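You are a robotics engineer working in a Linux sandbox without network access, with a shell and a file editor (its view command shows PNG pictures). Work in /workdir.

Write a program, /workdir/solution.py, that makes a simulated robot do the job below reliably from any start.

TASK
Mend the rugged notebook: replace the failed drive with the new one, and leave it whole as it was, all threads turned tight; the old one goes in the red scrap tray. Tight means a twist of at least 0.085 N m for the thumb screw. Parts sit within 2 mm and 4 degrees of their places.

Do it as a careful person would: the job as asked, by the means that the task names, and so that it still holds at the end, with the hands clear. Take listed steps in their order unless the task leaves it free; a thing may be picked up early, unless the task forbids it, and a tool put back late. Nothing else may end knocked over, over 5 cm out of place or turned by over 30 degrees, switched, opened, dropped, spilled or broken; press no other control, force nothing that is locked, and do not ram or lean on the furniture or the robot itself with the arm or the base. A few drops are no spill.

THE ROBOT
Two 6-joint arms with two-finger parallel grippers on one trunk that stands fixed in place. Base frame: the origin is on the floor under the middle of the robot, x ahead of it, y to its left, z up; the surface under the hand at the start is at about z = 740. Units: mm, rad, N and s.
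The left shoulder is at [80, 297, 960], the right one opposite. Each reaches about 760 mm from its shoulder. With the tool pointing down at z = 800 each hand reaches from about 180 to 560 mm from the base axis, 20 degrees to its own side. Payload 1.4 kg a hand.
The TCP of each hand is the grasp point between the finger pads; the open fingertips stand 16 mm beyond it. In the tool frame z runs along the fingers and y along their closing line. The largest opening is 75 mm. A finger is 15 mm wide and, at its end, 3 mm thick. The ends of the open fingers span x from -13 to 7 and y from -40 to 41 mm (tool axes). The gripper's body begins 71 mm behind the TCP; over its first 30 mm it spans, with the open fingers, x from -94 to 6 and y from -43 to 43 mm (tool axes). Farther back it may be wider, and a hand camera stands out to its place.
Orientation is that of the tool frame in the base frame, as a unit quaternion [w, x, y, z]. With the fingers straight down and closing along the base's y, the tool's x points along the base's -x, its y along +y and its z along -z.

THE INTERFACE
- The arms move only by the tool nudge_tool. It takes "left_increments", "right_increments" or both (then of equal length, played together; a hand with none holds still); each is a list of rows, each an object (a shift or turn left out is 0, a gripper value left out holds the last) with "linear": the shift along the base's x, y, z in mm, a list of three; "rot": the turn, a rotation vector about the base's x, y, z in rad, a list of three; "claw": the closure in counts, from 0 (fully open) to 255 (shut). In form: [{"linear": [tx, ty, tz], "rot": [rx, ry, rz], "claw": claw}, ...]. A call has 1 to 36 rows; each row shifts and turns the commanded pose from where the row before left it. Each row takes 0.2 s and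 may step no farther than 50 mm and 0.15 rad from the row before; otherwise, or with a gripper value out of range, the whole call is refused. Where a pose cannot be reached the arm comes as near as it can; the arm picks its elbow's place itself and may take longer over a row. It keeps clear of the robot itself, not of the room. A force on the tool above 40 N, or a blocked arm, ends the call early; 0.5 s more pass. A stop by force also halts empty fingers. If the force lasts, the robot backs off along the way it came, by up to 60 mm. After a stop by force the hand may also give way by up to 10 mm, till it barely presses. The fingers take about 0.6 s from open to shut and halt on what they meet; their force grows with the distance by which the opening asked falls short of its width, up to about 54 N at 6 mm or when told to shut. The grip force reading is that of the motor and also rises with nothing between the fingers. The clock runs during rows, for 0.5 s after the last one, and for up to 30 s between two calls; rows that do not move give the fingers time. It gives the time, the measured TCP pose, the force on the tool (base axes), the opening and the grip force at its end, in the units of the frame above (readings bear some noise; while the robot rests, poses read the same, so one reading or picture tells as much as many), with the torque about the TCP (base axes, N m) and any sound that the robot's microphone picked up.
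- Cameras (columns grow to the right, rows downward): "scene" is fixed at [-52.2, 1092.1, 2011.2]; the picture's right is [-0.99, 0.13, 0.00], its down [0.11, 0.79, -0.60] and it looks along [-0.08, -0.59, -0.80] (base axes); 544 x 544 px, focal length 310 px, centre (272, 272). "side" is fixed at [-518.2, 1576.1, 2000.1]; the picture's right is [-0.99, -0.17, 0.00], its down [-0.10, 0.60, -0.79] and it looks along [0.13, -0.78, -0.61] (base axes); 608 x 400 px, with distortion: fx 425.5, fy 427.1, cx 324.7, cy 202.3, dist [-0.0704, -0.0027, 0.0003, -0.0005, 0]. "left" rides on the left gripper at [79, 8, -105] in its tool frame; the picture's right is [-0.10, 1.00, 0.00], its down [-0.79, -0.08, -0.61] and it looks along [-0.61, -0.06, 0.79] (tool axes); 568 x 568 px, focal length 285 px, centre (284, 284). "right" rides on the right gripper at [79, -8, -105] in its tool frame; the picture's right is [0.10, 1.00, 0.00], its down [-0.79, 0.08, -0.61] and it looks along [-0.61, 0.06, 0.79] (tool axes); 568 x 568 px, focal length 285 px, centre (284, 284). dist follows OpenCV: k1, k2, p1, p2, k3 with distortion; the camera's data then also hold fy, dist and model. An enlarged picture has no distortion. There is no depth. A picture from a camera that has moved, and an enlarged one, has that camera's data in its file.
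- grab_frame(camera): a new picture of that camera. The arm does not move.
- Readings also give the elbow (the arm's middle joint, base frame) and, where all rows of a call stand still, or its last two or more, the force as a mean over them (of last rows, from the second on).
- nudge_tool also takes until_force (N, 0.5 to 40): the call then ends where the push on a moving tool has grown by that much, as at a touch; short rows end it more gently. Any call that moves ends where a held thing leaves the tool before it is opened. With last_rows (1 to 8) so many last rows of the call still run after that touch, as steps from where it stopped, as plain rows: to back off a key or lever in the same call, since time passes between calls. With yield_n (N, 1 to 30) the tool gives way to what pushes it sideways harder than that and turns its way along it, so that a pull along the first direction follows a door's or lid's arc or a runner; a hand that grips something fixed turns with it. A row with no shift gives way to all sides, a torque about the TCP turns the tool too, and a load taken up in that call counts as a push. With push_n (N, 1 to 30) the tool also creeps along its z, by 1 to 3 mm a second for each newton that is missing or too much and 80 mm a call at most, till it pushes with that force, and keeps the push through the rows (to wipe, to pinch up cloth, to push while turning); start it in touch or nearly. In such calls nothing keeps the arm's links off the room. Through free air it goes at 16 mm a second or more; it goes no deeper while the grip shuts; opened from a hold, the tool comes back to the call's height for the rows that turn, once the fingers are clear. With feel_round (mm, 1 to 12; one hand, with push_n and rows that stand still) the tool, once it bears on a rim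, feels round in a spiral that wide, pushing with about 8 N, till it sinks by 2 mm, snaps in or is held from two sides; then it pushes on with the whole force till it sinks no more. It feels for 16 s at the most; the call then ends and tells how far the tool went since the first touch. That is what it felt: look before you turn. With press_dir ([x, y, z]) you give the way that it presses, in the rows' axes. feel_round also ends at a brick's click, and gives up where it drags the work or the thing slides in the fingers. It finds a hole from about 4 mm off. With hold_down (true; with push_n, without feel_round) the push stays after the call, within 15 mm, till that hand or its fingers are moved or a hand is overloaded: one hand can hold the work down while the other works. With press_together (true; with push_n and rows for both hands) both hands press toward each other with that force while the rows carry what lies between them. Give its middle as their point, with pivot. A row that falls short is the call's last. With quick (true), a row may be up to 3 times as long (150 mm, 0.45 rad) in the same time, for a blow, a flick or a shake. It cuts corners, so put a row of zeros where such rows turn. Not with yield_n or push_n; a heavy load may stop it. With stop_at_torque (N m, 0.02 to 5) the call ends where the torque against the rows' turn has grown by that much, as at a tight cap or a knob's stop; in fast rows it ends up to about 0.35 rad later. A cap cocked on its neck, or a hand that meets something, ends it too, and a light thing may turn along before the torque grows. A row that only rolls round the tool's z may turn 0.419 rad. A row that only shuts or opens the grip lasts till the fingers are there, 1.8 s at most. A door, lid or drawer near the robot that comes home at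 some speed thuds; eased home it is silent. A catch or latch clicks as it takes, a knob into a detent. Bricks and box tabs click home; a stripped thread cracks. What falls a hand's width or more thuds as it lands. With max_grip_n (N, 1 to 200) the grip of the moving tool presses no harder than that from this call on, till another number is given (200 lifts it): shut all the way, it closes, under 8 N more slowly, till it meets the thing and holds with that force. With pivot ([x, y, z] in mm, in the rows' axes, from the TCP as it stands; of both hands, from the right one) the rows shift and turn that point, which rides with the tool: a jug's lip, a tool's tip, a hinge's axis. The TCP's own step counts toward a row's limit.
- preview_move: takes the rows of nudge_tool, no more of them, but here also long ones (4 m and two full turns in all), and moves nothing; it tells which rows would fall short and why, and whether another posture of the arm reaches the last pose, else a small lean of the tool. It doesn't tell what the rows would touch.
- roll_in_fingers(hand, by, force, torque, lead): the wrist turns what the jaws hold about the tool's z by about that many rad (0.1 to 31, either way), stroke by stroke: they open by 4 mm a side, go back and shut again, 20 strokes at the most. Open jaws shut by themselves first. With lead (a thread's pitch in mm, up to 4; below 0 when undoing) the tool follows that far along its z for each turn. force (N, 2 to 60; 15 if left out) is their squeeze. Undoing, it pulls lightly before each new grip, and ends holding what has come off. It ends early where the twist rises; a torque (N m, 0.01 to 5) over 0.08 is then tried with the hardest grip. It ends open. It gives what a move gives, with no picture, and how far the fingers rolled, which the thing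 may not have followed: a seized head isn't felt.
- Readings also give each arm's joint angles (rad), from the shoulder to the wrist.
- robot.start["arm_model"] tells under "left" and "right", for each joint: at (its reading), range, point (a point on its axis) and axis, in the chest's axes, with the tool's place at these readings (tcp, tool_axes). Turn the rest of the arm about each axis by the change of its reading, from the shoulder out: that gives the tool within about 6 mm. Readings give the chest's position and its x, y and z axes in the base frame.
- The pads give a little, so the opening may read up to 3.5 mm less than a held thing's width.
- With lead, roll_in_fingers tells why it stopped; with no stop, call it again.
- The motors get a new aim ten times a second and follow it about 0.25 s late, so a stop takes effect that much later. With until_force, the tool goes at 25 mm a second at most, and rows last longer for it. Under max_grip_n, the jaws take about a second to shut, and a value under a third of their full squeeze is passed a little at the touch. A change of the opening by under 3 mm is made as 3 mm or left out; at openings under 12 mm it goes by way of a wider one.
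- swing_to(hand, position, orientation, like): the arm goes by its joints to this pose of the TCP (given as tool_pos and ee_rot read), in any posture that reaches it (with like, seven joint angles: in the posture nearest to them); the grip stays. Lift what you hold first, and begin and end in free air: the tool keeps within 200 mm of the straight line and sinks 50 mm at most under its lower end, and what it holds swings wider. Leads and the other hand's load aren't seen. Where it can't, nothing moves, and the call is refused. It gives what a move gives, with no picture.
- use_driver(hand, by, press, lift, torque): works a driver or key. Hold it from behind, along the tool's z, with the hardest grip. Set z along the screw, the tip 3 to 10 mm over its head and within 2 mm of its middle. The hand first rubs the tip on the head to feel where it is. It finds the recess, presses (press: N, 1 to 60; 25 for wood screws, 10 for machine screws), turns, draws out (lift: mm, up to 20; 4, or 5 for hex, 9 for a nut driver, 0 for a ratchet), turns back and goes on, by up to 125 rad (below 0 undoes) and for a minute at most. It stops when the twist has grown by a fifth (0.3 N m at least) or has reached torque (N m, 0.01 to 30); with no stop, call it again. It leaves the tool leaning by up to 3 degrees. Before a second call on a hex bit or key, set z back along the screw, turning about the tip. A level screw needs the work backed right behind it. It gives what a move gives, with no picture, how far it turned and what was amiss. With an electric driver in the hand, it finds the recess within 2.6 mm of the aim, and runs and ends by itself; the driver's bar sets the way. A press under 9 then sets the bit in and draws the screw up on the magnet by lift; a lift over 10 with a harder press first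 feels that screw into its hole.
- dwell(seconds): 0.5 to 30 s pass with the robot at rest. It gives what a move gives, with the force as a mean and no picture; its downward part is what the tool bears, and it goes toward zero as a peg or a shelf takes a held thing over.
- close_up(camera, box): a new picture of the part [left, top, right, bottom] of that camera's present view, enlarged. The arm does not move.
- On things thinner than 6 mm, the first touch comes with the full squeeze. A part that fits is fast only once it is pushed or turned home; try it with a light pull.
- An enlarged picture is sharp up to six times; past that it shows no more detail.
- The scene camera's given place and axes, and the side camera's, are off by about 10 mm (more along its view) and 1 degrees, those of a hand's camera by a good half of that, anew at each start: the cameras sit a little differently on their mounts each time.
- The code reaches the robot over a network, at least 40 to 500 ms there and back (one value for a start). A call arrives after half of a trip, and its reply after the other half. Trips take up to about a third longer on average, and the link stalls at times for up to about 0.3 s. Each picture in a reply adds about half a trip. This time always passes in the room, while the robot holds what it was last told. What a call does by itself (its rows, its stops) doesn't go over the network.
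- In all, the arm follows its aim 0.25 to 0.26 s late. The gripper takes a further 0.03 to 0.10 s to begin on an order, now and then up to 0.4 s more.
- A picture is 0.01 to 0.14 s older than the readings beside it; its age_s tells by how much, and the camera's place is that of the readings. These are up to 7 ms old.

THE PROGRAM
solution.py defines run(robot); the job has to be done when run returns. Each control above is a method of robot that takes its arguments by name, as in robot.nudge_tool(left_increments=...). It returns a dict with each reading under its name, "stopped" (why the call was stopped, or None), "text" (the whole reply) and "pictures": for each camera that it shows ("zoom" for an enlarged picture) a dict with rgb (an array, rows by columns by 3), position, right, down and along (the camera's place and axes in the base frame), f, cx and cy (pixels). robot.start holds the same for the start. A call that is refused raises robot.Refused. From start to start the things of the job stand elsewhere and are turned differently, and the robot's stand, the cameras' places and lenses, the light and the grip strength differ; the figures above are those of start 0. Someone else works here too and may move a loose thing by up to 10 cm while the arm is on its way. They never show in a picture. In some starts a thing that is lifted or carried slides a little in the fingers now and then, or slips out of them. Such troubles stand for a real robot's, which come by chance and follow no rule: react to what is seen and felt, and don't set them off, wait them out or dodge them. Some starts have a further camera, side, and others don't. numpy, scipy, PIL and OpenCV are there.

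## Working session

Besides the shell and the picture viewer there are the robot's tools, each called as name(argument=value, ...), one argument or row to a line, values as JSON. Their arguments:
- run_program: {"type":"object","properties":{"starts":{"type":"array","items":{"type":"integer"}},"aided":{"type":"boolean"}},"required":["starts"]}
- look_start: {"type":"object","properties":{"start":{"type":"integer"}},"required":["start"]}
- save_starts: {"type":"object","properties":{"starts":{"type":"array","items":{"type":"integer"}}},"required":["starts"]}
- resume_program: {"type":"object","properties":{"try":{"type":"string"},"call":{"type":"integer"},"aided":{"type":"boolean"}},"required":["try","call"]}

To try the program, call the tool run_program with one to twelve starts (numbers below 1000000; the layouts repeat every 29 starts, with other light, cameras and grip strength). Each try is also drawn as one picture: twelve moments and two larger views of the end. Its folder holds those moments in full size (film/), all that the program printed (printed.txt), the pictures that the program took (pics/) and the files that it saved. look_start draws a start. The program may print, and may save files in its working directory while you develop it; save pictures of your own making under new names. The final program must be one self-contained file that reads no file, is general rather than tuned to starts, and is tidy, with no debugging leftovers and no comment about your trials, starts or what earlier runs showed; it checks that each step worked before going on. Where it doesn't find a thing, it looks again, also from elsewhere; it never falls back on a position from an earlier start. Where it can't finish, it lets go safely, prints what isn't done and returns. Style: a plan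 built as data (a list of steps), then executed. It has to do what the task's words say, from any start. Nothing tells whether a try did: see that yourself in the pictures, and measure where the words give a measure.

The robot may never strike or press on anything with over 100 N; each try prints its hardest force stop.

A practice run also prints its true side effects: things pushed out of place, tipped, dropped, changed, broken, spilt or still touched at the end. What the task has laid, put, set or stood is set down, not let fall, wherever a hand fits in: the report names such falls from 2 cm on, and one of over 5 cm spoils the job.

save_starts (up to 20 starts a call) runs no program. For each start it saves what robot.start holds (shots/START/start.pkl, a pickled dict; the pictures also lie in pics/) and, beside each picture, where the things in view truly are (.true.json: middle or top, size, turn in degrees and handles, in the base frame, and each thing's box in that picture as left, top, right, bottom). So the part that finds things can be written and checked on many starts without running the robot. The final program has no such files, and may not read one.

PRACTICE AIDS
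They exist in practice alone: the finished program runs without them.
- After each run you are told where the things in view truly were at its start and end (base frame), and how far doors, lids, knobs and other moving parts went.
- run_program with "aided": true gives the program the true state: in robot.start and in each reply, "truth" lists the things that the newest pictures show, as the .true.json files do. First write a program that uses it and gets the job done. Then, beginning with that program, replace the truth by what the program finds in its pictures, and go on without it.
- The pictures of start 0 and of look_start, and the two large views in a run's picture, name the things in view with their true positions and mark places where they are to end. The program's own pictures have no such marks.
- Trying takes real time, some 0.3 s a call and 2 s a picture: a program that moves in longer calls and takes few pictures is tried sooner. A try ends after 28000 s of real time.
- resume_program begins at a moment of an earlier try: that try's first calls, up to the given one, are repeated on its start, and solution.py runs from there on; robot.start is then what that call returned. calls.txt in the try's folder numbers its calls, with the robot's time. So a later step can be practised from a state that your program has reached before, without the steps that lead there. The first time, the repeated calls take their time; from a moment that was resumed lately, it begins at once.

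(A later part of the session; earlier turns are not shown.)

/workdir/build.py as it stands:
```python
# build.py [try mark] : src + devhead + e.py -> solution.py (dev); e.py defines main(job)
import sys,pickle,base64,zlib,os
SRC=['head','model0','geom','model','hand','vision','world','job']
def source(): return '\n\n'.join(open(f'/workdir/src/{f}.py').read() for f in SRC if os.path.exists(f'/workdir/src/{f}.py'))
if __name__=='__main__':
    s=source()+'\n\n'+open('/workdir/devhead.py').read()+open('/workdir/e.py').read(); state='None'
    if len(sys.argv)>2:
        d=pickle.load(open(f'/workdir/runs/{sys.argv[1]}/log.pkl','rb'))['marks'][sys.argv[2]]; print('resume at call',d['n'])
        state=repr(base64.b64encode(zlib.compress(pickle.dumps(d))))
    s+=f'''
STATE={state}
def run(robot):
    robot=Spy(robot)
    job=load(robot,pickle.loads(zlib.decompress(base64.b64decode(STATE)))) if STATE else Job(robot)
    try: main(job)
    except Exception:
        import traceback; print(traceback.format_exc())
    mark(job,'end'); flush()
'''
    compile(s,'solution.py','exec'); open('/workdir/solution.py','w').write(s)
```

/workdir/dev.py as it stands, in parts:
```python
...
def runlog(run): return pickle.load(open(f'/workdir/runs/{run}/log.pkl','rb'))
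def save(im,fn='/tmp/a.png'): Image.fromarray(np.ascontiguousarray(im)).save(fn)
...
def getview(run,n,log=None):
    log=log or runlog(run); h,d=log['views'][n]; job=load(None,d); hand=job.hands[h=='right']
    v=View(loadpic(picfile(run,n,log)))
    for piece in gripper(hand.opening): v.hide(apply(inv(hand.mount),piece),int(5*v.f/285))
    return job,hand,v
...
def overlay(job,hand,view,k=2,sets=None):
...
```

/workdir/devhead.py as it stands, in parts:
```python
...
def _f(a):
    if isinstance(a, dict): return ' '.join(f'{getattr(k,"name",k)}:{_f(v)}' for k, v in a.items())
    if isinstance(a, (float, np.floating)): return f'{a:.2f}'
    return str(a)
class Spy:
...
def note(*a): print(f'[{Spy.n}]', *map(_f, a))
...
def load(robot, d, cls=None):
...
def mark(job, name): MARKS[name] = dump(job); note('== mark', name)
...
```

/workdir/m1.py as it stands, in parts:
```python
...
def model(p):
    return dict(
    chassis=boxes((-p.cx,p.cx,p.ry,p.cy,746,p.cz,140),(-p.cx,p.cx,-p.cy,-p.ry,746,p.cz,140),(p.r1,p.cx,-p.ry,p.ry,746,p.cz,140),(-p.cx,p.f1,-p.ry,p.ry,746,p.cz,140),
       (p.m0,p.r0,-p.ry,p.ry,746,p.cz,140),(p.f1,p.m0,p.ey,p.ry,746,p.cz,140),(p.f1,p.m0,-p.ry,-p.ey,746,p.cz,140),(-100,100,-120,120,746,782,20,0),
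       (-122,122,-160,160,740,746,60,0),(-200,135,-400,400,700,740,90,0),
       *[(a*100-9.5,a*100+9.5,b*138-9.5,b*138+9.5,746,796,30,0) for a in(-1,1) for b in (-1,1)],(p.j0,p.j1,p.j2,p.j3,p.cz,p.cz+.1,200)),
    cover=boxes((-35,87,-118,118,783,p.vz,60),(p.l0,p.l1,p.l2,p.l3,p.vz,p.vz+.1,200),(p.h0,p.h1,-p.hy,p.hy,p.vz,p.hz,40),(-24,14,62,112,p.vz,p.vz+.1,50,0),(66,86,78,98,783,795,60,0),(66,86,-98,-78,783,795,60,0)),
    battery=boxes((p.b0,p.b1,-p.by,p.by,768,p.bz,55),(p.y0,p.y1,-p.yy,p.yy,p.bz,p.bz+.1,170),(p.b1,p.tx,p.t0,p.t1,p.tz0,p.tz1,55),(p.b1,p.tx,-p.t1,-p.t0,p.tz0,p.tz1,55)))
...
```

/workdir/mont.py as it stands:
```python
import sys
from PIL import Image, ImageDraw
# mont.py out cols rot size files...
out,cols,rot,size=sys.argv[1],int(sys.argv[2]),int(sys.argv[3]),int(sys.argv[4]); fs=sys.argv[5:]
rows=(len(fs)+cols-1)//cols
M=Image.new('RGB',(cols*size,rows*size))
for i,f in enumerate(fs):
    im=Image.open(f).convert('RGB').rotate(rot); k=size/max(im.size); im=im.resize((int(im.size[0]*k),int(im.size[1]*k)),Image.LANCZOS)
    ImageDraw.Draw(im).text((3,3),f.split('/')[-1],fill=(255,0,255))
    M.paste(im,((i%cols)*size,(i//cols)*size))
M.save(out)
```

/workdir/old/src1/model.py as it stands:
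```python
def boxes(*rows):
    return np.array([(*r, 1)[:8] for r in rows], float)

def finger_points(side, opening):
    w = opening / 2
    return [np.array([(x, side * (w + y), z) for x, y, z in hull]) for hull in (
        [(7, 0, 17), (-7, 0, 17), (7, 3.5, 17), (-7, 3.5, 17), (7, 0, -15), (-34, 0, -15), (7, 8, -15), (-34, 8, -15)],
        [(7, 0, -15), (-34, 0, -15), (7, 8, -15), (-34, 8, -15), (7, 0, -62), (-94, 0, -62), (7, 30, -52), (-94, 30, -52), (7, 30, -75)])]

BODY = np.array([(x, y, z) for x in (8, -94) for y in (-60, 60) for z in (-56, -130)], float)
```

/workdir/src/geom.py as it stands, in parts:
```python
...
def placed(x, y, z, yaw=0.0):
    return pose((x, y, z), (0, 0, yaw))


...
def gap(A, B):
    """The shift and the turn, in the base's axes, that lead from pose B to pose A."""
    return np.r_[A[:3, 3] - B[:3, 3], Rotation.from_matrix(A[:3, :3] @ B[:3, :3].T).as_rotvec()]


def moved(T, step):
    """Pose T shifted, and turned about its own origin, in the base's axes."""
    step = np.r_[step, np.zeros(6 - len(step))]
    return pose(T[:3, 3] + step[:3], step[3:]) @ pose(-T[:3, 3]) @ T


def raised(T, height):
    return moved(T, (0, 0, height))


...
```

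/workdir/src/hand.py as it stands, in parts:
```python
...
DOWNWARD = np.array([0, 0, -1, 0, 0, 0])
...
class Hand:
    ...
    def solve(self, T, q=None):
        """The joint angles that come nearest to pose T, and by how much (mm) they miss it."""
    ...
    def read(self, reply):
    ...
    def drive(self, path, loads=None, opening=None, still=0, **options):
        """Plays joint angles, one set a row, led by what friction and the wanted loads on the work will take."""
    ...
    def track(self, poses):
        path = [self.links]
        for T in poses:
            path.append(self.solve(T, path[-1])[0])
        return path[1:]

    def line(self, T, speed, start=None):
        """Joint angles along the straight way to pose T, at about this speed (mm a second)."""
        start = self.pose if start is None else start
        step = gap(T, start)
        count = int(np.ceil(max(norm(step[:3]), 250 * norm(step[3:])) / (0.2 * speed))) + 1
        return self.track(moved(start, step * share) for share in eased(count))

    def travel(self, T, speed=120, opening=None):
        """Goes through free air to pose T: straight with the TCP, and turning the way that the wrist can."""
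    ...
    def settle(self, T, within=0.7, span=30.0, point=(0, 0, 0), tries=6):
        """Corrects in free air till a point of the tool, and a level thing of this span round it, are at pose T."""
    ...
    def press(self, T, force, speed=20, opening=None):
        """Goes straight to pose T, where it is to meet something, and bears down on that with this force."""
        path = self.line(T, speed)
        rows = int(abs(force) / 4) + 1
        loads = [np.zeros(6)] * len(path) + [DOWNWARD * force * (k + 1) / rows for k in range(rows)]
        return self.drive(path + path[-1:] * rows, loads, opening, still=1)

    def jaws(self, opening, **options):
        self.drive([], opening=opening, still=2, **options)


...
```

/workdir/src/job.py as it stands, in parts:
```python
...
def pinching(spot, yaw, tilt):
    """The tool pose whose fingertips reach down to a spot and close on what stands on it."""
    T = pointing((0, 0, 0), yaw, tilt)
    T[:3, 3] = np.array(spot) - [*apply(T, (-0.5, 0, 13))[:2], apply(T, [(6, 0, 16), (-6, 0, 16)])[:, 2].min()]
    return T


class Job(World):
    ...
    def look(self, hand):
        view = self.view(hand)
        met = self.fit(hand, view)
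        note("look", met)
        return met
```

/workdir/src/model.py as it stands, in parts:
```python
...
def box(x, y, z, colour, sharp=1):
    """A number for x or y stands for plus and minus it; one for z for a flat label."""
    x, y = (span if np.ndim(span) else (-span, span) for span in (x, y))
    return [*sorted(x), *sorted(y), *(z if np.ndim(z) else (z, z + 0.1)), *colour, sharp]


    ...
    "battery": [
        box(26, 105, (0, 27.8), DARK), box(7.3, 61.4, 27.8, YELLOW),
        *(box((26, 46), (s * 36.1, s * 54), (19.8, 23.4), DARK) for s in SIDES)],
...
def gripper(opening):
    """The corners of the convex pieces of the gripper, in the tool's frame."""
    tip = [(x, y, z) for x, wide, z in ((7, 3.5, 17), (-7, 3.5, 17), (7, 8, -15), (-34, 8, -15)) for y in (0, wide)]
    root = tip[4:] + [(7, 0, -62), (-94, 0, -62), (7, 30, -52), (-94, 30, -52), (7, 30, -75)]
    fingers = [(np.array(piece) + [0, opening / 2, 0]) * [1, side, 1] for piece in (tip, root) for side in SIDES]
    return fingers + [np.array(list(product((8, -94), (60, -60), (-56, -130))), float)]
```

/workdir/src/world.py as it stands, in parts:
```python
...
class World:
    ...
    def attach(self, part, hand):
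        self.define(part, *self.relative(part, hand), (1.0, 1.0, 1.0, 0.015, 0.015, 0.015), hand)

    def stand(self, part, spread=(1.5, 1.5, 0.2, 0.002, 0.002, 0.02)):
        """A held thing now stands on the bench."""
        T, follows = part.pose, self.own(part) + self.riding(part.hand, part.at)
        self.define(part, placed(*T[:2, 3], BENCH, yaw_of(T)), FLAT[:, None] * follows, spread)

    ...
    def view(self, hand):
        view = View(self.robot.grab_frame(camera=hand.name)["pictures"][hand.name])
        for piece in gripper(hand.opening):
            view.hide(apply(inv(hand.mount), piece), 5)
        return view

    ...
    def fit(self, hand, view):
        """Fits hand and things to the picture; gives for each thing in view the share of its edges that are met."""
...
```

resume_program(
  try="010_start1",
  call=17,
)

```text
start 1: the program ran to its end; ended at 58 s after 18 calls; force stops 0; side effects: wl battery is still touched; picture: runs/014_start1/film.png
truly, at the start (base frame, mm): service cover middle [461.0, 165.0, 789.0], turned -90.0 degrees; drive middle [290.0, -130.0, 750.0], turned -110.0 degrees; clip-in battery middle [373.0, 165.0, 782.0], turned -90.0 degrees; thumb screw middle [511.0, 253.0, 786.0], turned -90.0 degrees; thumb screw middle [511.0, 77.0, 786.0], turned -90.0 degrees; red scrap tray top [548.0, -148.0, 744.0], turned -107.0 degrees; rugged notebook middle [435.0, 165.0, 771.0], turned -90.0 degrees; screw block middle [410.0, -100.0, 748.0], turned -90.0 degrees; steel thumb nut middle [281.0, -365.0, 757.0], turned 90.0 degrees; cooler clip middle [329.0, -365.0, 762.0], turned -90.0 degrees; red scrap tray middle [548.0, -148.0, 752.0], turned -107.0 degrees; notebook leaflet middle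 [678.0, 206.0, 873.0], turned -90.0 degrees; cooler clip middle [329.0, -410.0, 762.0], turned -90.0 degrees
truly, at the end (base frame, mm): service cover middle [461.0, 165.0, 789.0], turned -90.0 degrees; drive middle [290.0, -130.0, 750.0], turned -110.0 degrees; clip-in battery middle [403.0, 152.0, 819.0], turned -90.0 degrees; thumb screw middle [511.0, 77.0, 786.0], turned -90.0 degrees; red scrap tray top [548.0, -148.0, 744.0], turned -107.0 degrees; rugged notebook middle [435.0, 165.0, 771.0], turned -90.0 degrees; steel thumb nut middle [281.0, -365.0, 757.0], turned 90.0 degrees; cooler clip middle [329.0, -365.0, 762.0], turned -90.0 degrees; steel thumb nut middle [281.0, -411.0, 757.0], turned 90.0 degrees; cooler clip middle [329.0, -410.0, 762.0], turned -90.0 degrees; screw block middle [410.0, -100.0, 748.0], turned -90.0 degrees; notebook leaflet middle [678.0, 206.0, 873.0], turned -90.0 degrees; steel thumb nut middle [281.0, -457.0, 757.0], turned 90.0 degrees; parts block middle [305.0, -435.0, 746.0], turned -90.0 degrees; beeper middle [329.0, -455.0, 754.0], turned -90.0 degrees; steel thumb nut middle [281.0, -503.0, 757.0], turned 90.0 degrees
[19] look notebook:0.72 cover:0.85 battery:0.97
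[20] settle 0.92
[21] touch [-1.31  0.3  -0.29 -0.09  0.05 -0.13] [-1.1 -0.6  7.4]
[22] look notebook:0.71 cover:0.72 battery:0.78
[22] touch [-0.17  0.3   0.47 -0.03  0.07  0.03] [-1.1 -0.6  7.4]
[23] shut 51.70 [ 0.07  0.2   0.45 -0.05  0.02  0.03] [-0.53 -0.8   5.61]
[24] look notebook:0.63 cover:0.77 battery:0.81
[24] shut 51.70 [ 0.19  0.22  0.54 -0.02  0.05  0.07]
[24] == mark gripped
[25] 3 [ 0.22 -0.1   0.64 -0.02 -0.05  0.01] [-1.  -0.5 -0.2] 51.70
[26] 6 [ 0.37 -0.12  0.72 -0.02 -0.08  0.01] [-2.2  0.  -2. ] 51.70
[27] 9 [ 0.49 -0.18  0.92 -0.04 -0.12  0.01] [-0.7  0.6 -1.9] 51.70
[28] 12 [ 0.66 -0.25  1.28 -0.07 -0.18  0.01] [ 0.1  0.3 -4.7] 51.70
[29] 15 [ 0.89 -0.35  1.6  -0.09 -0.24  0.01] [ 0.4 -0.3 -6. ] 51.70
[30] 18 [ 1.25 -0.51  1.86 -0.12 -0.3   0.01] [ 1.1 -1.8 -9.6] 51.70
[31] 21 [ 1.45 -0.59  2.31 -0.15 -0.37  0.01] [  3.1  -0.5 -13.1] 51.70
[32] 24 [ 1.53 -0.63  2.49 -0.16 -0.41  0.01] [  2.1   1.2 -13. ] 51.70
[33] 27 [ 1.55 -0.64  5.75 -0.2  -0.5   0.01] [ -1.6   1.9 -14.3] 51.70
[34] EXTRA heard:pop
[34] 30 [ 28.03 -12.27  36.06  -3.35  -7.61   0.23] [-1.   0.9 -4.8] 51.70
[35] look notebook:0.70 cover:0.47 battery:0.82
[35] == mark end
```

```bash
cd /workdir && cat > show.py <<'E'
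# show.py run n1 n2 ... : overlays after fitting
exec(open("/workdir/dev.py").read())
run=sys.argv[1]; L=runlog(run); ims=[]
for n in map(int,sys.argv[2:]):
    job,hand,v=getview(run,abs(n),L)
    if n>0: print(n,_f(job.fit(hand,v)))
    im=overlay(job,hand,v,2,None if n>0 else [])[200:]; k=min(1,1700/1136/min(len(sys.argv)-2,3)); ims.append(cv2.resize(im,None,fx=k,fy=k,interpolation=cv2.INTER_AREA))
while len(ims)>3 and len(ims)%3: ims.append(ims[0]*0)
save(np.vstack([np.hstack(ims[i:i+3]) for i in range(0,len(ims),3)]))
E
python3 show.py 014_start1 24 35
```

```text
24 notebook:0.63 cover:0.77 battery:0.81
35 notebook:0.70 cover:0.47 battery:0.82
```

View /tmp/a.png

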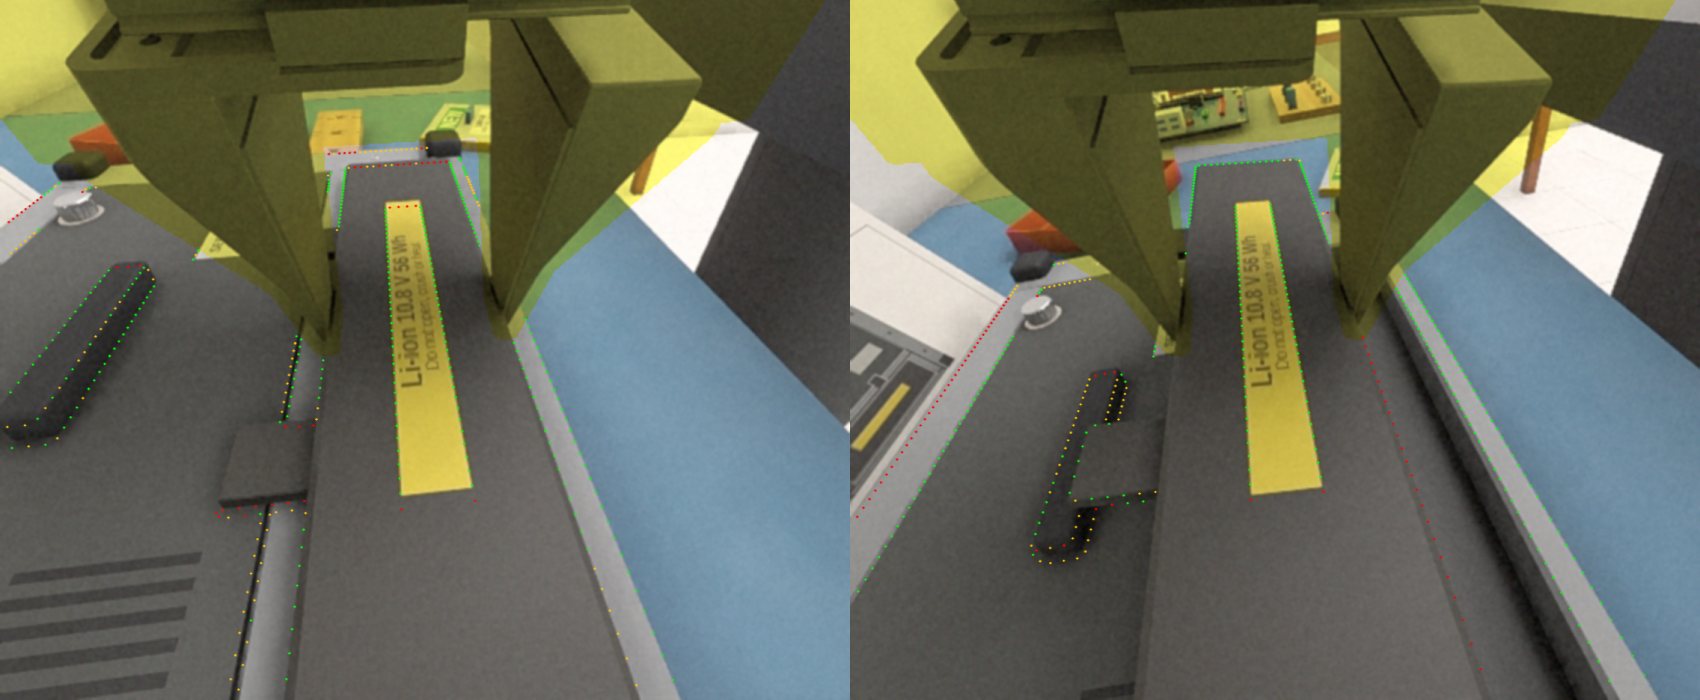

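```bash
cd /workdir && python3 - <<'E'
m=open('src/model.py').read()
m=m.replace('(z, z + 0.1)','(z, z + 0.002)').replace('box(7.3, 61.4,','box(7.3, 60.2,')
m=m.replace('''[(7, 0, -62), (-94, 0, -62), (7, 30, -52), (-94, 30, -52), (7, 30, -75)]''','''[(7, 0, -70), (-80, 0, -70), (7, 38, -66), (7, 38, -72)]''').replace('(8, -94), (60, -60), (-56, -130)','(7, -94), (55, -55), (-65, -130)')
open('src/model.py','w').write(m)
E
cat > e.py <<'E'
DEG=np.array([1,1,1,57.3,57.3,57.3])
def truth(r,name): return [(t['centre'],t['yaw'],t['tilt']) for t in r.get('truth',[]) if t['name']==name]
def main(job):
    L,R=job.hands; P=job.parts; B=P['battery']
    job.attach(B,L); T=L.pose; q=L.links
    for h in range(6,60,6):
        L.drive([L.solve(raised(T,h-k),q)[0] for k in (4,2,0)],[np.zeros(6)]*3,still=1); note(h,gap(L.pose,T)*DEG,L.force,L.torque,L.opening)
        if gap(L.pose,T)[2]>10: break
    job.look(L); note('inhand',gap(B.at,inv(pinching((0,0,19.8),-np.pi/2,.25)))*DEG)
    nb=P['notebook'].at
    L.drive(L.line(nb@placed(-72,0,75)@inv(B.at),50),still=1); job.look(L)
    goal=P['notebook'].at@placed(-130,300,0)
    L.travel(raised(goal,75)@inv(B.at)); L.drive(L.line(raised(goal,12)@inv(B.at),60),still=1); job.look(L)
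    L.press(raised(goal,-1)@inv(B.at),2); note('down',gap(B.pose,goal)*DEG,L.force)
    job.stand(B); L.jaws(66); L.drive(L.line(raised(L.pose,75),80),still=2); job.look(L)
    mark(job,'parked')
    spot=(76,88,47.8); nb=P['notebook'].at
    L.travel(raised(nb@pinching(spot,0,.25),60),opening=26); job.look(L)
    L.drive(L.line(raised(P['notebook'].at@pinching(spot,0,.25),20),50),still=2); job.look(L)
    L.travel(raised(P['notebook'].at@pinching(spot,-1.7,.25),12)); job.look(L)
    G=lambda yaw: P['notebook'].at@pinching(spot,yaw,.25)
    L.settle(raised(G(-1.7),12),1); L.press(G(-1.7),1); note('touch',gap(L.pose,G(-1.7))*DEG,L.force); job.look(L)
    mark(job,'at screw')
    L.jaws(0,max_grip_n=20); job.look(L); note('shut',L.opening,gap(L.pose,G(-1.7))*DEG,L.force,Spy.log[-2][3]['left_grasp_force'])
    y=-1.7
    for d in [.03]*5+[.3]*3+[1.9]:
        n=int(d/.12)+1; L.drive(L.track(G(y+d*(k+1)/n) for k in range(n)),[np.zeros(6)]*n,still=2); y+=d
        r=L.robot.grab_frame(camera='left'); note('yaw',y,gap(L.pose,G(y))*DEG,L.force,L.torque,L.opening,truth(r,'thumb screw'))
E
python3 build.py 014_start1 gripped
```

```text
resume at call 24
```

resume_program(
  try="014_start1",
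  call=24,
  aided=true,
)

```text
start 1: the program ran to its end; ended at 107 s after 46 calls; force stops 0; side effects: wl cover screw is still touched; picture: runs/015_start1/film.png
truly, at the start (base frame, mm): service cover middle [461.0, 165.0, 789.0], turned -90.0 degrees; drive middle [290.0, -130.0, 750.0], turned -110.0 degrees; clip-in battery middle [373.0, 165.0, 782.0], turned -90.0 degrees; thumb screw middle [511.0, 253.0, 786.0], turned -90.0 degrees; thumb screw middle [511.0, 77.0, 786.0], turned -90.0 degrees; red scrap tray top [548.0, -148.0, 744.0], turned -107.0 degrees; rugged notebook middle [435.0, 165.0, 771.0], turned -90.0 degrees; screw block middle [410.0, -100.0, 748.0], turned -90.0 degrees; steel thumb nut middle [281.0, -365.0, 757.0], turned 90.0 degrees; cooler clip middle [329.0, -365.0, 762.0], turned -90.0 degrees; red scrap tray middle [548.0, -148.0, 752.0], turned -107.0 degrees; notebook leaflet middle [678.0, 206.0, 873.0], turned -90.0 degrees; cooler clip middle [329.0, -410.0, 762.0], turned -90.0 degrees
truly, at the end (base frame, mm): service cover middle [461.0, 165.0, 789.0], turned -90.0 degrees; drive middle [290.0, -130.0, 750.0], turned -110.0 degrees; clip-in battery middle [313.0, 466.0, 754.0], turned -81.0 degrees; thumb screw middle [511.0, 253.0, 787.0], turned 77.0 degrees; thumb screw middle [511.0, 77.0, 786.0], turned -90.0 degrees; red scrap tray top [548.0, -148.0, 744.0], turned -107.0 degrees; rugged notebook middle [435.0, 165.0, 771.0], turned -90.0 degrees; notebook leaflet middle [678.0, 206.0, 873.0], turned -90.0 degrees; steel thumb nut middle [281.0, -365.0, 757.0], turned 90.0 degrees; cooler clip middle [329.0, -365.0, 762.0], turned -90.0 degrees; steel thumb nut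 middle [281.0, -411.0, 757.0], turned 90.0 degrees; cooler clip middle [329.0, -410.0, 762.0], turned -90.0 degrees; steel thumb nut middle [281.0, -457.0, 757.0], turned 90.0 degrees; parts block middle [305.0, -435.0, 746.0], turned -90.0 degrees; beeper middle [329.0, -455.0, 754.0], turned -90.0 degrees; steel thumb nut middle [281.0, -503.0, 757.0], turned 90.0 degrees
0.4 -10.7] [0.04 0.   0.  ] 51.70
[27] 18 [-1.11  0.46  2.39  0.15  0.36 -0.  ] [  0.4  -0.2 -13.9] [0.   0.   0.04] 51.70
[28] 24 [-0.71  0.44  4.42  0.26  0.61  0.02] [  2.   -0.7 -13.6] [-0.02  0.02  0.08] 51.70
[29] EXTRA heard:pop
[29] 30 [-1.7   0.9  24.89  0.3   0.69  0.02] [-1.1  0.4 -4.7] [ 0.   -0.03 -0.04] 51.70
[30] look notebook:0.52 cover:0.75 battery:0.91
[30] inhand [-1.91 -0.06  0.99 -0.39 -0.2   0.25]
[32] look notebook:0.57 cover:0.88 battery:0.93
[35] look battery:0.87
[36] down [-8.1  -1.36  1.31  0.23  2.07  9.06] [-1.9  0.5  3.6]
[39] look notebook:0.84 cover:1.00 battery:0.80
[39] == mark parked
[41] look notebook:0.77 cover:0.87
[43] look notebook:0.45 cover:0.90
[45] look notebook:0.98 cover:1.00
[49] touch [ 0.05  0.51 -0.68 -0.15  0.31  0.03] [-2.9  0.6  4.5]
[50] look notebook:0.97 cover:1.00
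[50] == mark at screw
[52] look notebook:0.97 cover:1.00
[52] shut 12.80 [ 0.29  0.29 -0.04  0.11  0.18 -0.11] [0.68 0.47 4.64] 16.10
[54] yaw -1.67 [ 0.22  0.33  1.    0.1  -0.05 -0.39] [ 3.03  0.25 -0.67] [ 0.05 -0.02 -0.05] 12.80 [([511.0, 253.0, 786.0], -89.0, 0), ([511.0, 77.0, 786.0], -90.0, 0)]
[56] yaw -1.64 [ 0.34  0.32  1.03  0.1   0.03 -0.84] [ 4.2   0.21 -1.16] [ 0.07  0.   -0.08] 12.80 [([511.0, 253.0, 786.0], -87.0, 0), ([511.0, 77.0, 786.0], -90.0, 0)]
[58] yaw -1.61 [ 0.43  0.28  1.1   0.07 -0.2  -0.72] [ 2.48 -0.01 -1.25] [ 0.08 -0.02 -0.05] 12.80 [([511.0, 253.0, 786.0], -86.0, 0), ([511.0, 77.0, 786.0], -90.0, 0)]
[60] yaw -1.58 [ 0.58  0.19  0.92  0.06 -0.08 -0.6 ] [1.53 0.21 1.61] [-0.02  0.06 -0.13] 12.80 [([511.0, 253.0, 786.0], -85.0, 0), ([511.0, 77.0, 786.0], -90.0, 0)]
[62] yaw -1.55 [ 0.48  0.09  1.24  0.   -0.21 -0.48] [ 5.79 -0.15 -0.16] [-0.06  0.11 -0.1 ] 12.90 [([511.0, 253.0, 786.0], -84.0, 0), ([511.0, 77.0, 786.0], -90.0, 0)]
[64] yaw -1.25 [ 0.21  0.41  1.13  0.08 -0.21 -0.48] [ 5.    0.4  -0.55] [-0.03  0.05 -0.06] 12.90 [([511.0, 253.0, 786.0], -67.0, 0), ([511.0, 77.0, 786.0], -90.0, 0)]
[66] yaw -0.95 [ 0.31  0.54  1.11  0.09 -0.14 -0.25] [ 3.59  0.34 -0.62] [-0.04  0.02 -0.06] 12.80 [([511.0, 253.0, 787.0], -49.0, 0), ([511.0, 77.0, 786.0], -90.0, 0)]
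[68] yaw -0.65 [-0.02  0.81  1.    0.09 -0.46 -0.33] [ 5.66 -0.5  -0.1 ] [-0.02  0.07 -0.02] 12.80 [([511.0, 253.0, 787.0], -32.0, 0), ([511.0, 77.0, 786.0], -90.0, 0)]
[70] yaw 1.25 [-0.55 -0.03  0.42  0.23  0.18 -0.37] [-5.99  1.54  0.7 ] [ 0.01 -0.09 -0.07] 12.80 [([511.0, 253.0, 787.0], 77.0, 0), ([511.0, 77.0, 786.0], -90.0, 0)]
[70] == mark end
```

```bash
cd /workdir && cat > e.py <<'E'
DEG=np.array([1,1,1,57.3,57.3,57.3])
def truth(r,name): return [(t['centre'],t['yaw'],t['tilt']) for t in r.get('truth',[]) if t['name']==name]
def main(job):
    L,R=job.hands; P=job.parts
    spot=(76,88,47.8)
    G=lambda yaw: P['notebook'].at@pinching(spot,yaw,.25)
    def arc(a,b,F=0,**kw):
        n=int(abs(a-b)/.14)+1; L.drive(L.track(G(a+(b-a)*s) for s in np.linspace(0,1,n+1)[1:]),[DOWNWARD*F]*n,still=1,**kw)
    y=1.25
    for k in range(9):
        L.jaws(26); arc(y,-1.95,1); e0=gap(L.pose,G(-1.95))*DEG; L.jaws(0,max_grip_n=20); arc(-1.95,1.75); y=1.75
        v=job.view(L); note(k,e0,gap(L.pose,G(y))*DEG,L.opening,truth(Spy.log[-1][3],'thumb screw'))
        mark(job,f's{k}')
        if k>=2:
            T=L.pose; q=L.links; L.drive([L.solve(raised(G(y),4),q)[0]]*2,[np.zeros(6)]*2,still=2); job.view(L); note('   pull',gap(L.pose,T)*DEG,L.force,truth(Spy.log[-1][3],'thumb screw'))
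            L.press(G(y),0)
E
python3 build.py 015_start1 end
```

```text
resume at call 70
```

resume_program(
  try="015_start1",
  call=70,
  aided=true,
)

```text
start 1: the program ran to its end; ended at 283 s after 66 calls; force stops 0; side effects: wl cover screw is still touched; picture: runs/016_start1/film.png
truly, at the start (base frame, mm): service cover middle [461.0, 165.0, 789.0], turned -90.0 degrees; drive middle [290.0, -130.0, 750.0], turned -110.0 degrees; clip-in battery middle [373.0, 165.0, 782.0], turned -90.0 degrees; thumb screw middle [511.0, 253.0, 786.0], turned -90.0 degrees; thumb screw middle [511.0, 77.0, 786.0], turned -90.0 degrees; red scrap tray top [548.0, -148.0, 744.0], turned -107.0 degrees; rugged notebook middle [435.0, 165.0, 771.0], turned -90.0 degrees; screw block middle [410.0, -100.0, 748.0], turned -90.0 degrees; steel thumb nut middle [281.0, -365.0, 757.0], turned 90.0 degrees; cooler clip middle [329.0, -365.0, 762.0], turned -90.0 degrees; red scrap tray middle [548.0, -148.0, 752.0], turned -107.0 degrees; notebook leaflet middle [678.0, 206.0, 873.0], turned -90.0 degrees; cooler clip middle [329.0, -410.0, 762.0], turned -90.0 degrees
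truly, at the end (base frame, mm): service cover middle [461.0, 165.0, 789.0], turned -90.0 degrees; drive middle [290.0, -130.0, 750.0], turned -110.0 degrees; clip-in battery middle [313.0, 466.0, 754.0], turned -81.0 degrees; thumb screw middle [511.0, 253.0, 790.0], turned 175.0 degrees; thumb screw middle [511.0, 77.0, 786.0], turned -90.0 degrees; red scrap tray top [548.0, -148.0, 744.0], turned -107.0 degrees; rugged notebook middle [435.0, 165.0, 771.0], turned -90.0 degrees; notebook leaflet middle [678.0, 206.0, 873.0], turned -90.0 degrees; steel thumb nut middle [281.0, -365.0, 757.0], turned 90.0 degrees; cooler clip middle [329.0, -365.0, 762.0], turned -90.0 degrees; steel thumb nut middle [281.0, -411.0, 757.0], turned 90.0 degrees; cooler clip middle [329.0, -410.0, 762.0], turned -90.0 degrees; steel thumb nut middle [281.0, -457.0, 757.0], turned 90.0 degrees; parts block middle [305.0, -435.0, 746.0], turned -90.0 degrees; beeper middle [329.0, -455.0, 754.0], turned -90.0 degrees; steel thumb nut middle [281.0, -503.0, 757.0], turned 90.0 degrees
([511.0, 253.0, 787.0], -69.0, 0), ([511.0, 77.0, 786.0], -90.0, 0)]
[75] == mark s0
[80] 1 [-3.48  5.76  0.36  1.19  0.94  0.54] [-0.55 -4.03  0.67 -0.83  0.17 -0.37] 12.90 [([511.0, 253.0, 788.0], 143.0, 0), ([511.0, 77.0, 786.0], -90.0, 0)]
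[80] == mark s1
[85] 2 [-1.27  4.57  0.06  0.96 -0.13  0.25] [-0.45 -3.64  0.51 -0.84  0.19 -0.77] 12.90 [([511.0, 253.0, 788.0], -6.0, 0), ([511.0, 77.0, 786.0], -90.0, 0)]
[85] == mark s2
[87]    pull [-0.27  0.35  0.84  0.12  0.07  0.05] [ 0.14 -1.54 -2.92] [([511.0, 253.0, 788.0], -6.0, 0), ([511.0, 77.0, 786.0], -90.0, 0)]
[93] 3 [-1.53  4.87  0.22  1.2   0.17  0.19] [-0.64 -2.45  0.06 -0.87  0.01 -0.45] 12.90 [([511.0, 253.0, 788.0], -155.0, 0), ([511.0, 77.0, 786.0], -90.0, 0)]
[93] == mark s3
[95]    pull [ 0.41 -0.29  1.38  0.12 -0.11 -0.08] [-0.11 -0.61 -3.73] [([511.0, 253.0, 788.0], -155.0, 0), ([511.0, 77.0, 786.0], -90.0, 0)]
[101] 4 [-2.59  6.04  0.29  1.22  0.36  0.22] [ 0.66 -3.45  0.74 -1.14  0.34 -0.59] 12.90 [([511.0, 253.0, 789.0], 55.0, 0), ([511.0, 77.0, 786.0], -90.0, 0)]
[101] == mark s4
[103]    pull [-1.07 -0.2   0.73  0.07 -0.17  0.2 ] [ 4.89 -1.31 -1.45] [([511.0, 253.0, 789.0], 55.0, 0), ([511.0, 77.0, 786.0], -90.0, 0)]
[109] 5 [-3.13  6.43 -0.07  1.53  0.45  0.06] [ 0.21 -5.62  0.54 -1.35  0.26 -0.49] 12.90 [([511.0, 253.0, 789.0], -95.0, 0), ([511.0, 77.0, 786.0], -90.0, 0)]
[109] == mark s5
[111]    pull [-0.05  0.42  0.55  0.14 -0.02  0.11] [ 5.65 -2.18 -0.67] [([511.0, 253.0, 789.0], -95.0, 0), ([511.0, 77.0, 786.0], -90.0, 0)]
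[117] 6 [-1.98  6.65 -0.02  1.34 -0.25  0.16] [ 0.38 -4.31  0.62 -1.   -0.02 -1.  ] 12.90 [([511.0, 253.0, 790.0], 115.0, 0), ([511.0, 77.0, 786.0], -90.0, 0)]
[117] == mark s6
[119]    pull [-0.05  0.02  0.71 -0.   -0.01  0.  ] [ 2.9 -2.2 -1.5] [([511.0, 253.0, 790.0], 115.0, 0), ([511.0, 77.0, 786.0], -90.0, 0)]
[125] 7 [-2.4   6.97 -0.27  1.58 -0.    0.14] [ 0.26 -4.52  0.51 -1.51 -0.17 -0.98] 12.90 [([511.0, 253.0, 790.0], -35.0, 0), ([511.0, 77.0, 786.0], -90.0, 0)]
[125] == mark s7
[127]    pull [-0.48  0.28  0.83  0.09  0.12  0.27] [-1.74 -0.23 -6.58] [([511.0, 253.0, 790.0], -35.0, 0), ([511.0, 77.0, 786.0], -90.0, 0)]
[133] 8 [-0.65  5.55 -0.25  1.02 -0.47  0.07] [-0.07 -3.24  0.31 -1.19  0.23 -0.95] 12.90 [([511.0, 253.0, 790.0], 175.0, 0), ([511.0, 77.0, 786.0], -90.0, 0)]
[133] == mark s8
[135]    pull [ 0.6   0.03  1.27  0.01 -0.21  0.17] [ 5.2  -1.49 -0.8 ] [([511.0, 253.0, 790.0], 175.0, 0), ([511.0, 77.0, 786.0], -90.0, 0)]
[136] == mark end
```

```bash
cd /workdir && grep -v mark runs/016_start1/printed.txt | cut -c1-200 | head -14
```

```text
[75] 0 [-3.93  5.57  0.51  1.32  0.95  0.5 ] [-0.9  -3.46  0.58 -0.48  0.47 -0.33] 12.90 [([511.0, 253.0, 787.0], -69.0, 0), ([511.0, 77.0, 786.0], -90.0, 0)]
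[80] 1 [-3.48  5.76  0.36  1.19  0.94  0.54] [-0.55 -4.03  0.67 -0.83  0.17 -0.37] 12.90 [([511.0, 253.0, 788.0], 143.0, 0), ([511.0, 77.0, 786.0], -90.0, 0)]
[85] 2 [-1.27  4.57  0.06  0.96 -0.13  0.25] [-0.45 -3.64  0.51 -0.84  0.19 -0.77] 12.90 [([511.0, 253.0, 788.0], -6.0, 0), ([511.0, 77.0, 786.0], -90.0, 0)]
[87]    pull [-0.27  0.35  0.84  0.12  0.07  0.05] [ 0.14 -1.54 -2.92] [([511.0, 253.0, 788.0], -6.0, 0), ([511.0, 77.0, 786.0], -90.0, 0)]
[93] 3 [-1.53  4.87  0.22  1.2   0.17  0.19] [-0.64 -2.45  0.06 -0.87  0.01 -0.45] 12.90 [([511.0, 253.0, 788.0], -155.0, 0), ([511.0, 77.0, 786.0], -90.0, 0)]
[95]    pull [ 0.41 -0.29  1.38  0.12 -0.11 -0.08] [-0.11 -0.61 -3.73] [([511.0, 253.0, 788.0], -155.0, 0), ([511.0, 77.0, 786.0], -90.0, 0)]
[101] 4 [-2.59  6.04  0.29  1.22  0.36  0.22] [ 0.66 -3.45  0.74 -1.14  0.34 -0.59] 12.90 [([511.0, 253.0, 789.0], 55.0, 0), ([511.0, 77.0, 786.0], -90.0, 0)]
[103]    pull [-1.07 -0.2   0.73  0.07 -0.17  0.2 ] [ 4.89 -1.31 -1.45] [([511.0, 253.0, 789.0], 55.0, 0), ([511.0, 77.0, 786.0], -90.0, 0)]
[109] 5 [-3.13  6.43 -0.07  1.53  0.45  0.06] [ 0.21 -5.62  0.54 -1.35  0.26 -0.49] 12.90 [([511.0, 253.0, 789.0], -95.0, 0), ([511.0, 77.0, 786.0], -90.0, 0)]
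[111]    pull [-0.05  0.42  0.55  0.14 -0.02  0.11] [ 5.65 -2.18 -0.67] [([511.0, 253.0, 789.0], -95.0, 0), ([511.0, 77.0, 786.0], -90.0, 0)]
[117] 6 [-1.98  6.65 -0.02  1.34 -0.25  0.16] [ 0.38 -4.31  0.62 -1.   -0.02 -1.  ] 12.90 [([511.0, 253.0, 790.0], 115.0, 0), ([511.0, 77.0, 786.0], -90.0, 0)]
[119]    pull [-0.05  0.02  0.71 -0.   -0.01  0.  ] [ 2.9 -2.2 -1.5] [([511.0, 253.0, 790.0], 115.0, 0), ([511.0, 77.0, 786.0], -90.0, 0)]
[125] 7 [-2.4   6.97 -0.27  1.58 -0.    0.14] [ 0.26 -4.52  0.51 -1.51 -0.17 -0.98] 12.90 [([511.0, 253.0, 790.0], -35.0, 0), ([511.0, 77.0, 786.0], -90.0, 0)]
[127]    pull [-0.48  0.28  0.83  0.09  0.12  0.27] [-1.74 -0.23 -6.58] [([511.0, 253.0, 790.0], -35.0, 0), ([511.0, 77.0, 786.0], -90.0, 0)]
```

```bash
cd /workdir && cat > lagrep.py <<'E'
exec(open("dev.py").read())
L=runlog(sys.argv[1]); job=load(None,runlog(sys.argv[2])['marks'][sys.argv[3]]); h=job.hands[0]; aim=h.aim; h.error[:]=0; q0=h.motors; c0=h.solve(aim,q0)[0]
np.set_printoptions(precision=1); print(h.lag*1e3); h.limits=h.limits+[-.2,.2]
for n,k,kw,r in L['log']:
    if k!='nudge_tool': continue
    for row in kw['left_increments']: aim=moved(aim,np.r_[row['linear'],row.get('rot',[0,0,0])])
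    h.read(r); c=h.solve(aim,h.motors)[0]
    if int(sys.argv[4])<=n<=int(sys.argv[5]): print(n,len(kw['left_increments']),'q',np.round(h.motors,2).tolist(),'lag',(c-h.motors)*1e3,h.force,r['left_torque'],h.opening)
E
python3 lagrep.py 016_start1 015_start1 end 0 95
```

```text
[[ 2.5 -2.7 -2.7  3.7 -1.6  3.5]
 [ 4.6 16.1  8.2  5.6  5.8  6.5]]
71 2 q [0.11, 0.81, 1.38, 0.88, 1.8, 1.35] lag [ 7.2 14.4 -9.2  4.3  0.9 15.3] [ 1.1 -0.4  0.1] [0.0, -0.01, 0.01] 25.8
72 24 q [0.1, 0.85, 1.31, 1.05, 1.35, -1.84] lag [  1.3  19.   -7.2  -9.  -14.7 -10.2] [-6.   0.   0.5] [0.08, -0.02, 0.05] 25.8
73 2 q [0.1, 0.85, 1.31, 1.03, 1.34, -1.85] lag [ 0.8 18.7 -5.8  6.6 -3.5 -2.3] [-2.1  0.2  1. ] [0.0, 0.05, 0.09] 12.9
74 28 q [0.11, 0.85, 1.31, 1.04, 1.79, 1.87] lag [ 2.7  9.1 -1.1 -3.1 -0.3 12.1] [-6.8  1.2  0. ] [-0.02, 0.0, -0.08] 12.9
76 2 q [0.11, 0.85, 1.31, 1.04, 1.79, 1.87] lag [ 3.7  9.5 -1.  -3.3  0.1  9.1] [-2.5  0.4  0.6] [0.01, 0.0, -0.02] 25.8
77 28 q [0.09, 0.85, 1.31, 1.05, 1.34, -1.84] lag [  2.7  18.4  -5.9  -9.3 -12.5  -9.3] [-5.   0.1  0.6] [0.04, 0.0, 0.0] 25.8
78 2 q [0.1, 0.85, 1.31, 1.03, 1.34, -1.85] lag [ 1.1 18.  -4.3  9.4 -3.6  1.8] [-1.2 -0.   0.9] [0.07, 0.0, -0.07] 12.9
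79 28 q [0.11, 0.84, 1.31, 1.03, 1.78, 1.87] lag [ 3.6 14.3 -9.5  7.3  5.1 14.2] [-4.8  1.  -0.1] [0.04, -0.05, -0.04] 12.9
81 2 q [0.11, 0.84, 1.31, 1.03, 1.78, 1.87] lag [ 4.6 15.  -9.9  9.5  4.7 15.3] [ 0.2 -0.4  0.1] [-0.01, 0.0, 0.0] 25.8
82 28 q [0.1, 0.84, 1.33, 1.02, 1.34, -1.84] lag [  1.4  27.2 -22.6  17.5 -10.7  -5.2] [-3.   0.   0.4] [0.05, 0.04, -0.02] 25.8
83 2 q [0.1, 0.85, 1.31, 1.03, 1.34, -1.85] lag [-1.1 18.7 -5.8  9.6 -7.5  1.7] [-2.   0.1  1.3] [0.02, 0.09, 0.02] 12.9
84 28 q [0.11, 0.85, 1.31, 1.03, 1.78, 1.86] lag [ 4.5 13.2 -8.8  9.2  4.8 22.4] [-2.6  0.8  1.4] [0.03, -0.01, -0.04] 12.9
86 4 q [0.1, 0.84, 1.31, 1.03, 1.78, 1.86] lag [ -5.9 -23.8 -13.3  16.2  16.5  21.4] [ 0.1 -1.5 -2.9] [0.03, 0.02, -0.02] 12.9
88 5 q [0.1, 0.85, 1.31, 1.03, 1.78, 1.86] lag [-6.1 -3.6  9.1 -2.3 16.6 19.3] [ 0.7 -1.5  2.2] [0.08, 0.01, -0.05] 12.9
89 2 q [0.1, 0.85, 1.31, 1.03, 1.79, 1.86] lag [-5.6 -3.7  9.4 -2.  11.4 19.2] [ 1.3 -0.8  0.9] [-0.02, 0.05, -0.07] 26.0
90 29 q [0.1, 0.84, 1.32, 1.03, 1.35, -1.84] lag [  0.5  23.  -14.6   7.2 -14.4  -5.2] [-4.1  0.2  0.9] [0.05, -0.01, 0.0] 26.0
91 2 q [0.1, 0.85, 1.31, 1.03, 1.34, -1.85] lag [ 0.5 15.  -0.7  6.5 -8.4  3.7] [-2.6  0.   1.9] [-0.02, 0.02, 0.07] 12.9
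92 28 q [0.11, 0.84, 1.32, 1.02, 1.78, 1.86] lag [  7.3  17.5 -17.9  16.4   5.2  19.4] [-7.9  1.8  1.5] [0.04, -0.14, 0.04] 12.9
94 4 q [0.11, 0.84, 1.32, 1.02, 1.78, 1.86] lag [  1.3 -19.5 -20.8  25.   16.5  19.2] [-0.1 -0.6 -3.7] [-0.06, 0.0, -0.07] 12.9
```

```bash
cd /workdir && cat > e.py <<'E'
DEG=np.array([1,1,1,57.3,57.3,57.3])
def truth(r,name): return [(t['centre'],t['yaw'],t['tilt']) for t in r.get('truth',[]) if t['name']==name][:1]
def main(job):
    L,R=job.hands; P=job.parts
    spot=(76,88,47.8)
    G=lambda yaw: P['notebook'].at@pinching(spot,yaw,.25)
    def arc(a,b,F=0,**kw):
        n=int(abs(a-b)/.14)+1; L.drive(L.track(G(a+(b-a)*s) for s in np.linspace(0,1,n+1)[1:]),[DOWNWARD*F]*n,still=1,**kw)
    y=1.75
    for k in range(5):
        L.jaws(26); arc(y,-1.6,1); e0=gap(L.pose,G(-1.6))*DEG; L.jaws(0,max_grip_n=20); arc(-1.6,1.4); y=1.4
        v=job.view(L); note(k,e0[:3],gap(L.pose,G(y))[:3],L.opening,truth(Spy.log[-1][3],'thumb screw'))
        mark(job,f's{k}')
        T=L.pose; q=L.links; L.drive([L.solve(raised(G(y),5),q)[0]]*2,[np.zeros(6)]*2,still=2); job.view(L); note('   pull',gap(L.pose,T)[:3],L.force,truth(Spy.log[-1][3],'thumb screw'))
        if gap(L.pose,T)[2]>3: break
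        L.press(G(y),0)
    L.press(G(y),0); job.view(L); note(gap(L.pose,G(y))[:3],truth(Spy.log[-1][3],'thumb screw'))
    L.jaws(26); L.drive(L.line(raised(G(y),25),40),still=2); job.view(L); note(truth(Spy.log[-1][3],'thumb screw'))
    L.robot.close_up(camera='left',box=[230,200,350,320])
E
python3 build.py 016_start1 end
```

```text
resume at call 136
```

resume_program(
  try="016_start1",
  call=136,
  aided=true,
)

```text
start 1: the program ran to its end; ended at 324 s after 21 calls; force stops 0; side effects: none; picture: runs/017_start1/film.png
truly, at the start (base frame, mm): service cover middle [461.0, 165.0, 789.0], turned -90.0 degrees; drive middle [290.0, -130.0, 750.0], turned -110.0 degrees; clip-in battery middle [373.0, 165.0, 782.0], turned -90.0 degrees; thumb screw middle [511.0, 253.0, 786.0], turned -90.0 degrees; thumb screw middle [511.0, 77.0, 786.0], turned -90.0 degrees; red scrap tray top [548.0, -148.0, 744.0], turned -107.0 degrees; rugged notebook middle [435.0, 165.0, 771.0], turned -90.0 degrees; screw block middle [410.0, -100.0, 748.0], turned -90.0 degrees; steel thumb nut middle [281.0, -365.0, 757.0], turned 90.0 degrees; cooler clip middle [329.0, -365.0, 762.0], turned -90.0 degrees; red scrap tray middle [548.0, -148.0, 752.0], turned -107.0 degrees; notebook leaflet middle [678.0, 206.0, 873.0], turned -90.0 degrees; cooler clip middle [329.0, -410.0, 762.0], turned -90.0 degrees
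truly, at the end (base frame, mm): service cover middle [461.0, 165.0, 789.0], turned -90.0 degrees; drive middle [290.0, -130.0, 750.0], turned -110.0 degrees; clip-in battery middle [313.0, 466.0, 754.0], turned -81.0 degrees; thumb screw middle [512.0, 253.0, 791.0], turned -57.0 degrees; thumb screw middle [511.0, 77.0, 786.0], turned -90.0 degrees; red scrap tray top [548.0, -148.0, 744.0], turned -107.0 degrees; rugged notebook middle [435.0, 165.0, 771.0], turned -90.0 degrees; notebook leaflet middle [678.0, 206.0, 873.0], turned -90.0 degrees; steel thumb nut middle [281.0, -365.0, 757.0], turned 90.0 degrees; cooler clip middle [329.0, -365.0, 762.0], turned -90.0 degrees; steel thumb nut middle [281.0, -411.0, 757.0], turned 90.0 degrees; cooler clip middle [329.0, -410.0, 762.0], turned -90.0 degrees; steel thumb nut middle [281.0, -457.0, 757.0], turned 90.0 degrees; parts block middle [305.0, -435.0, 746.0], turned -90.0 degrees; beeper middle [329.0, -455.0, 754.0], turned -90.0 degrees; steel thumb nut middle [281.0, -503.0, 757.0], turned 90.0 degrees
[141] 0 [-4.84  5.46 -0.29] [-0.85 -2.75  0.67] 13.10 [([511.0, 253.0, 791.0], -15.0, 0)]
[141] == mark s0
[143]    pull [-0.25  0.03  0.57] [ 2.88 -0.53 -0.25] [([511.0, 253.0, 791.0], -15.0, 0)]
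[149] 1 [-4.91  6.31  0.06] [-1.05  0.66 -0.02] 12.80 [([511.0, 253.0, 791.0], -63.0, 0)]
[149] == mark s1
[151]    pull [ 1.28 -0.3   4.02] [-1.75  0.32 -2.08] [([512.0, 253.0, 794.0], -63.0, 0)]
[153] [0.23 0.34 0.37] [([512.0, 253.0, 791.0], -57.0, 2)]
[156] [([512.0, 253.0, 791.0], -57.0, 0)]
[157] == mark end
```

```bash
cd /workdir && ls runs/017_start1/pics/*.png | tail -3; python3 mont.py /tmp/a.png 2 180 568 $(ls runs/017_start1/pics/*.png | tail -2)
```

```text
runs/017_start1/pics/192_left.png
runs/017_start1/pics/195_left.png
runs/017_start1/pics/196_zoom.png
```

View /tmp/a.png

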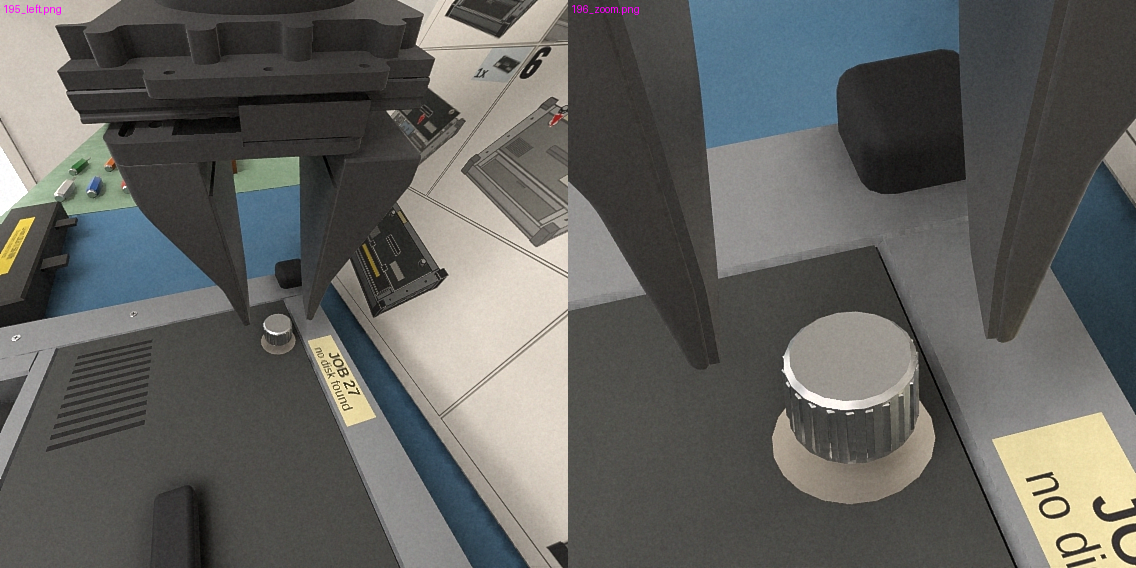

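```bash
cd /workdir
cat > e.py <<'E'
DEG=np.array([1,1,1,57.3,57.3,57.3])
def truth(r,name): return [(t['centre'][2],t['yaw'],t['tilt']) for t in r.get('truth',[]) if t['name']==name][:1]
def main(job):
    L,R=job.hands; P=job.parts
    G=lambda yaw,h=0: P['notebook'].at@pinching((76,88,47.8+h),yaw,.25)
    def arc(a,b,h0,h1,F=None,hop=0,step=.14,**kw):
        n=int(abs(a-b)/step)+1; return L.drive(L.track(G(a+(b-a)*s,h0+(h1-h0)*s+hop*np.sin(np.pi*s)**.5) for s in np.linspace(0,1,n+1)[1:]*.99999),None if F is None else [DOWNWARD*F]*n,still=1,**kw)
    y=1.4; h=5.5; L.drive(L.line(G(y,h),30),still=1)
    for k in range(15):
        e0=gap(L.pose,G(y,h)); L.jaws(0,max_grip_n=15); s=arc(1.4,-1.6,h,h-.33,1.5,stop_at_torque=.1); h=max(h-.33,1)
        v=job.view(L); note(k,e0[:3],gap(L.pose,G(-1.6,h))[:3],L.opening,L.torque[2],truth(Spy.log[-1][3],'thumb screw'))
        mark(job,f's{k}')
        if s: break
        L.jaws(26); arc(-1.6,1.4,h,h,hop=3)
E
python3 build.py 017_start1 end
```

```text
resume at call 157
```

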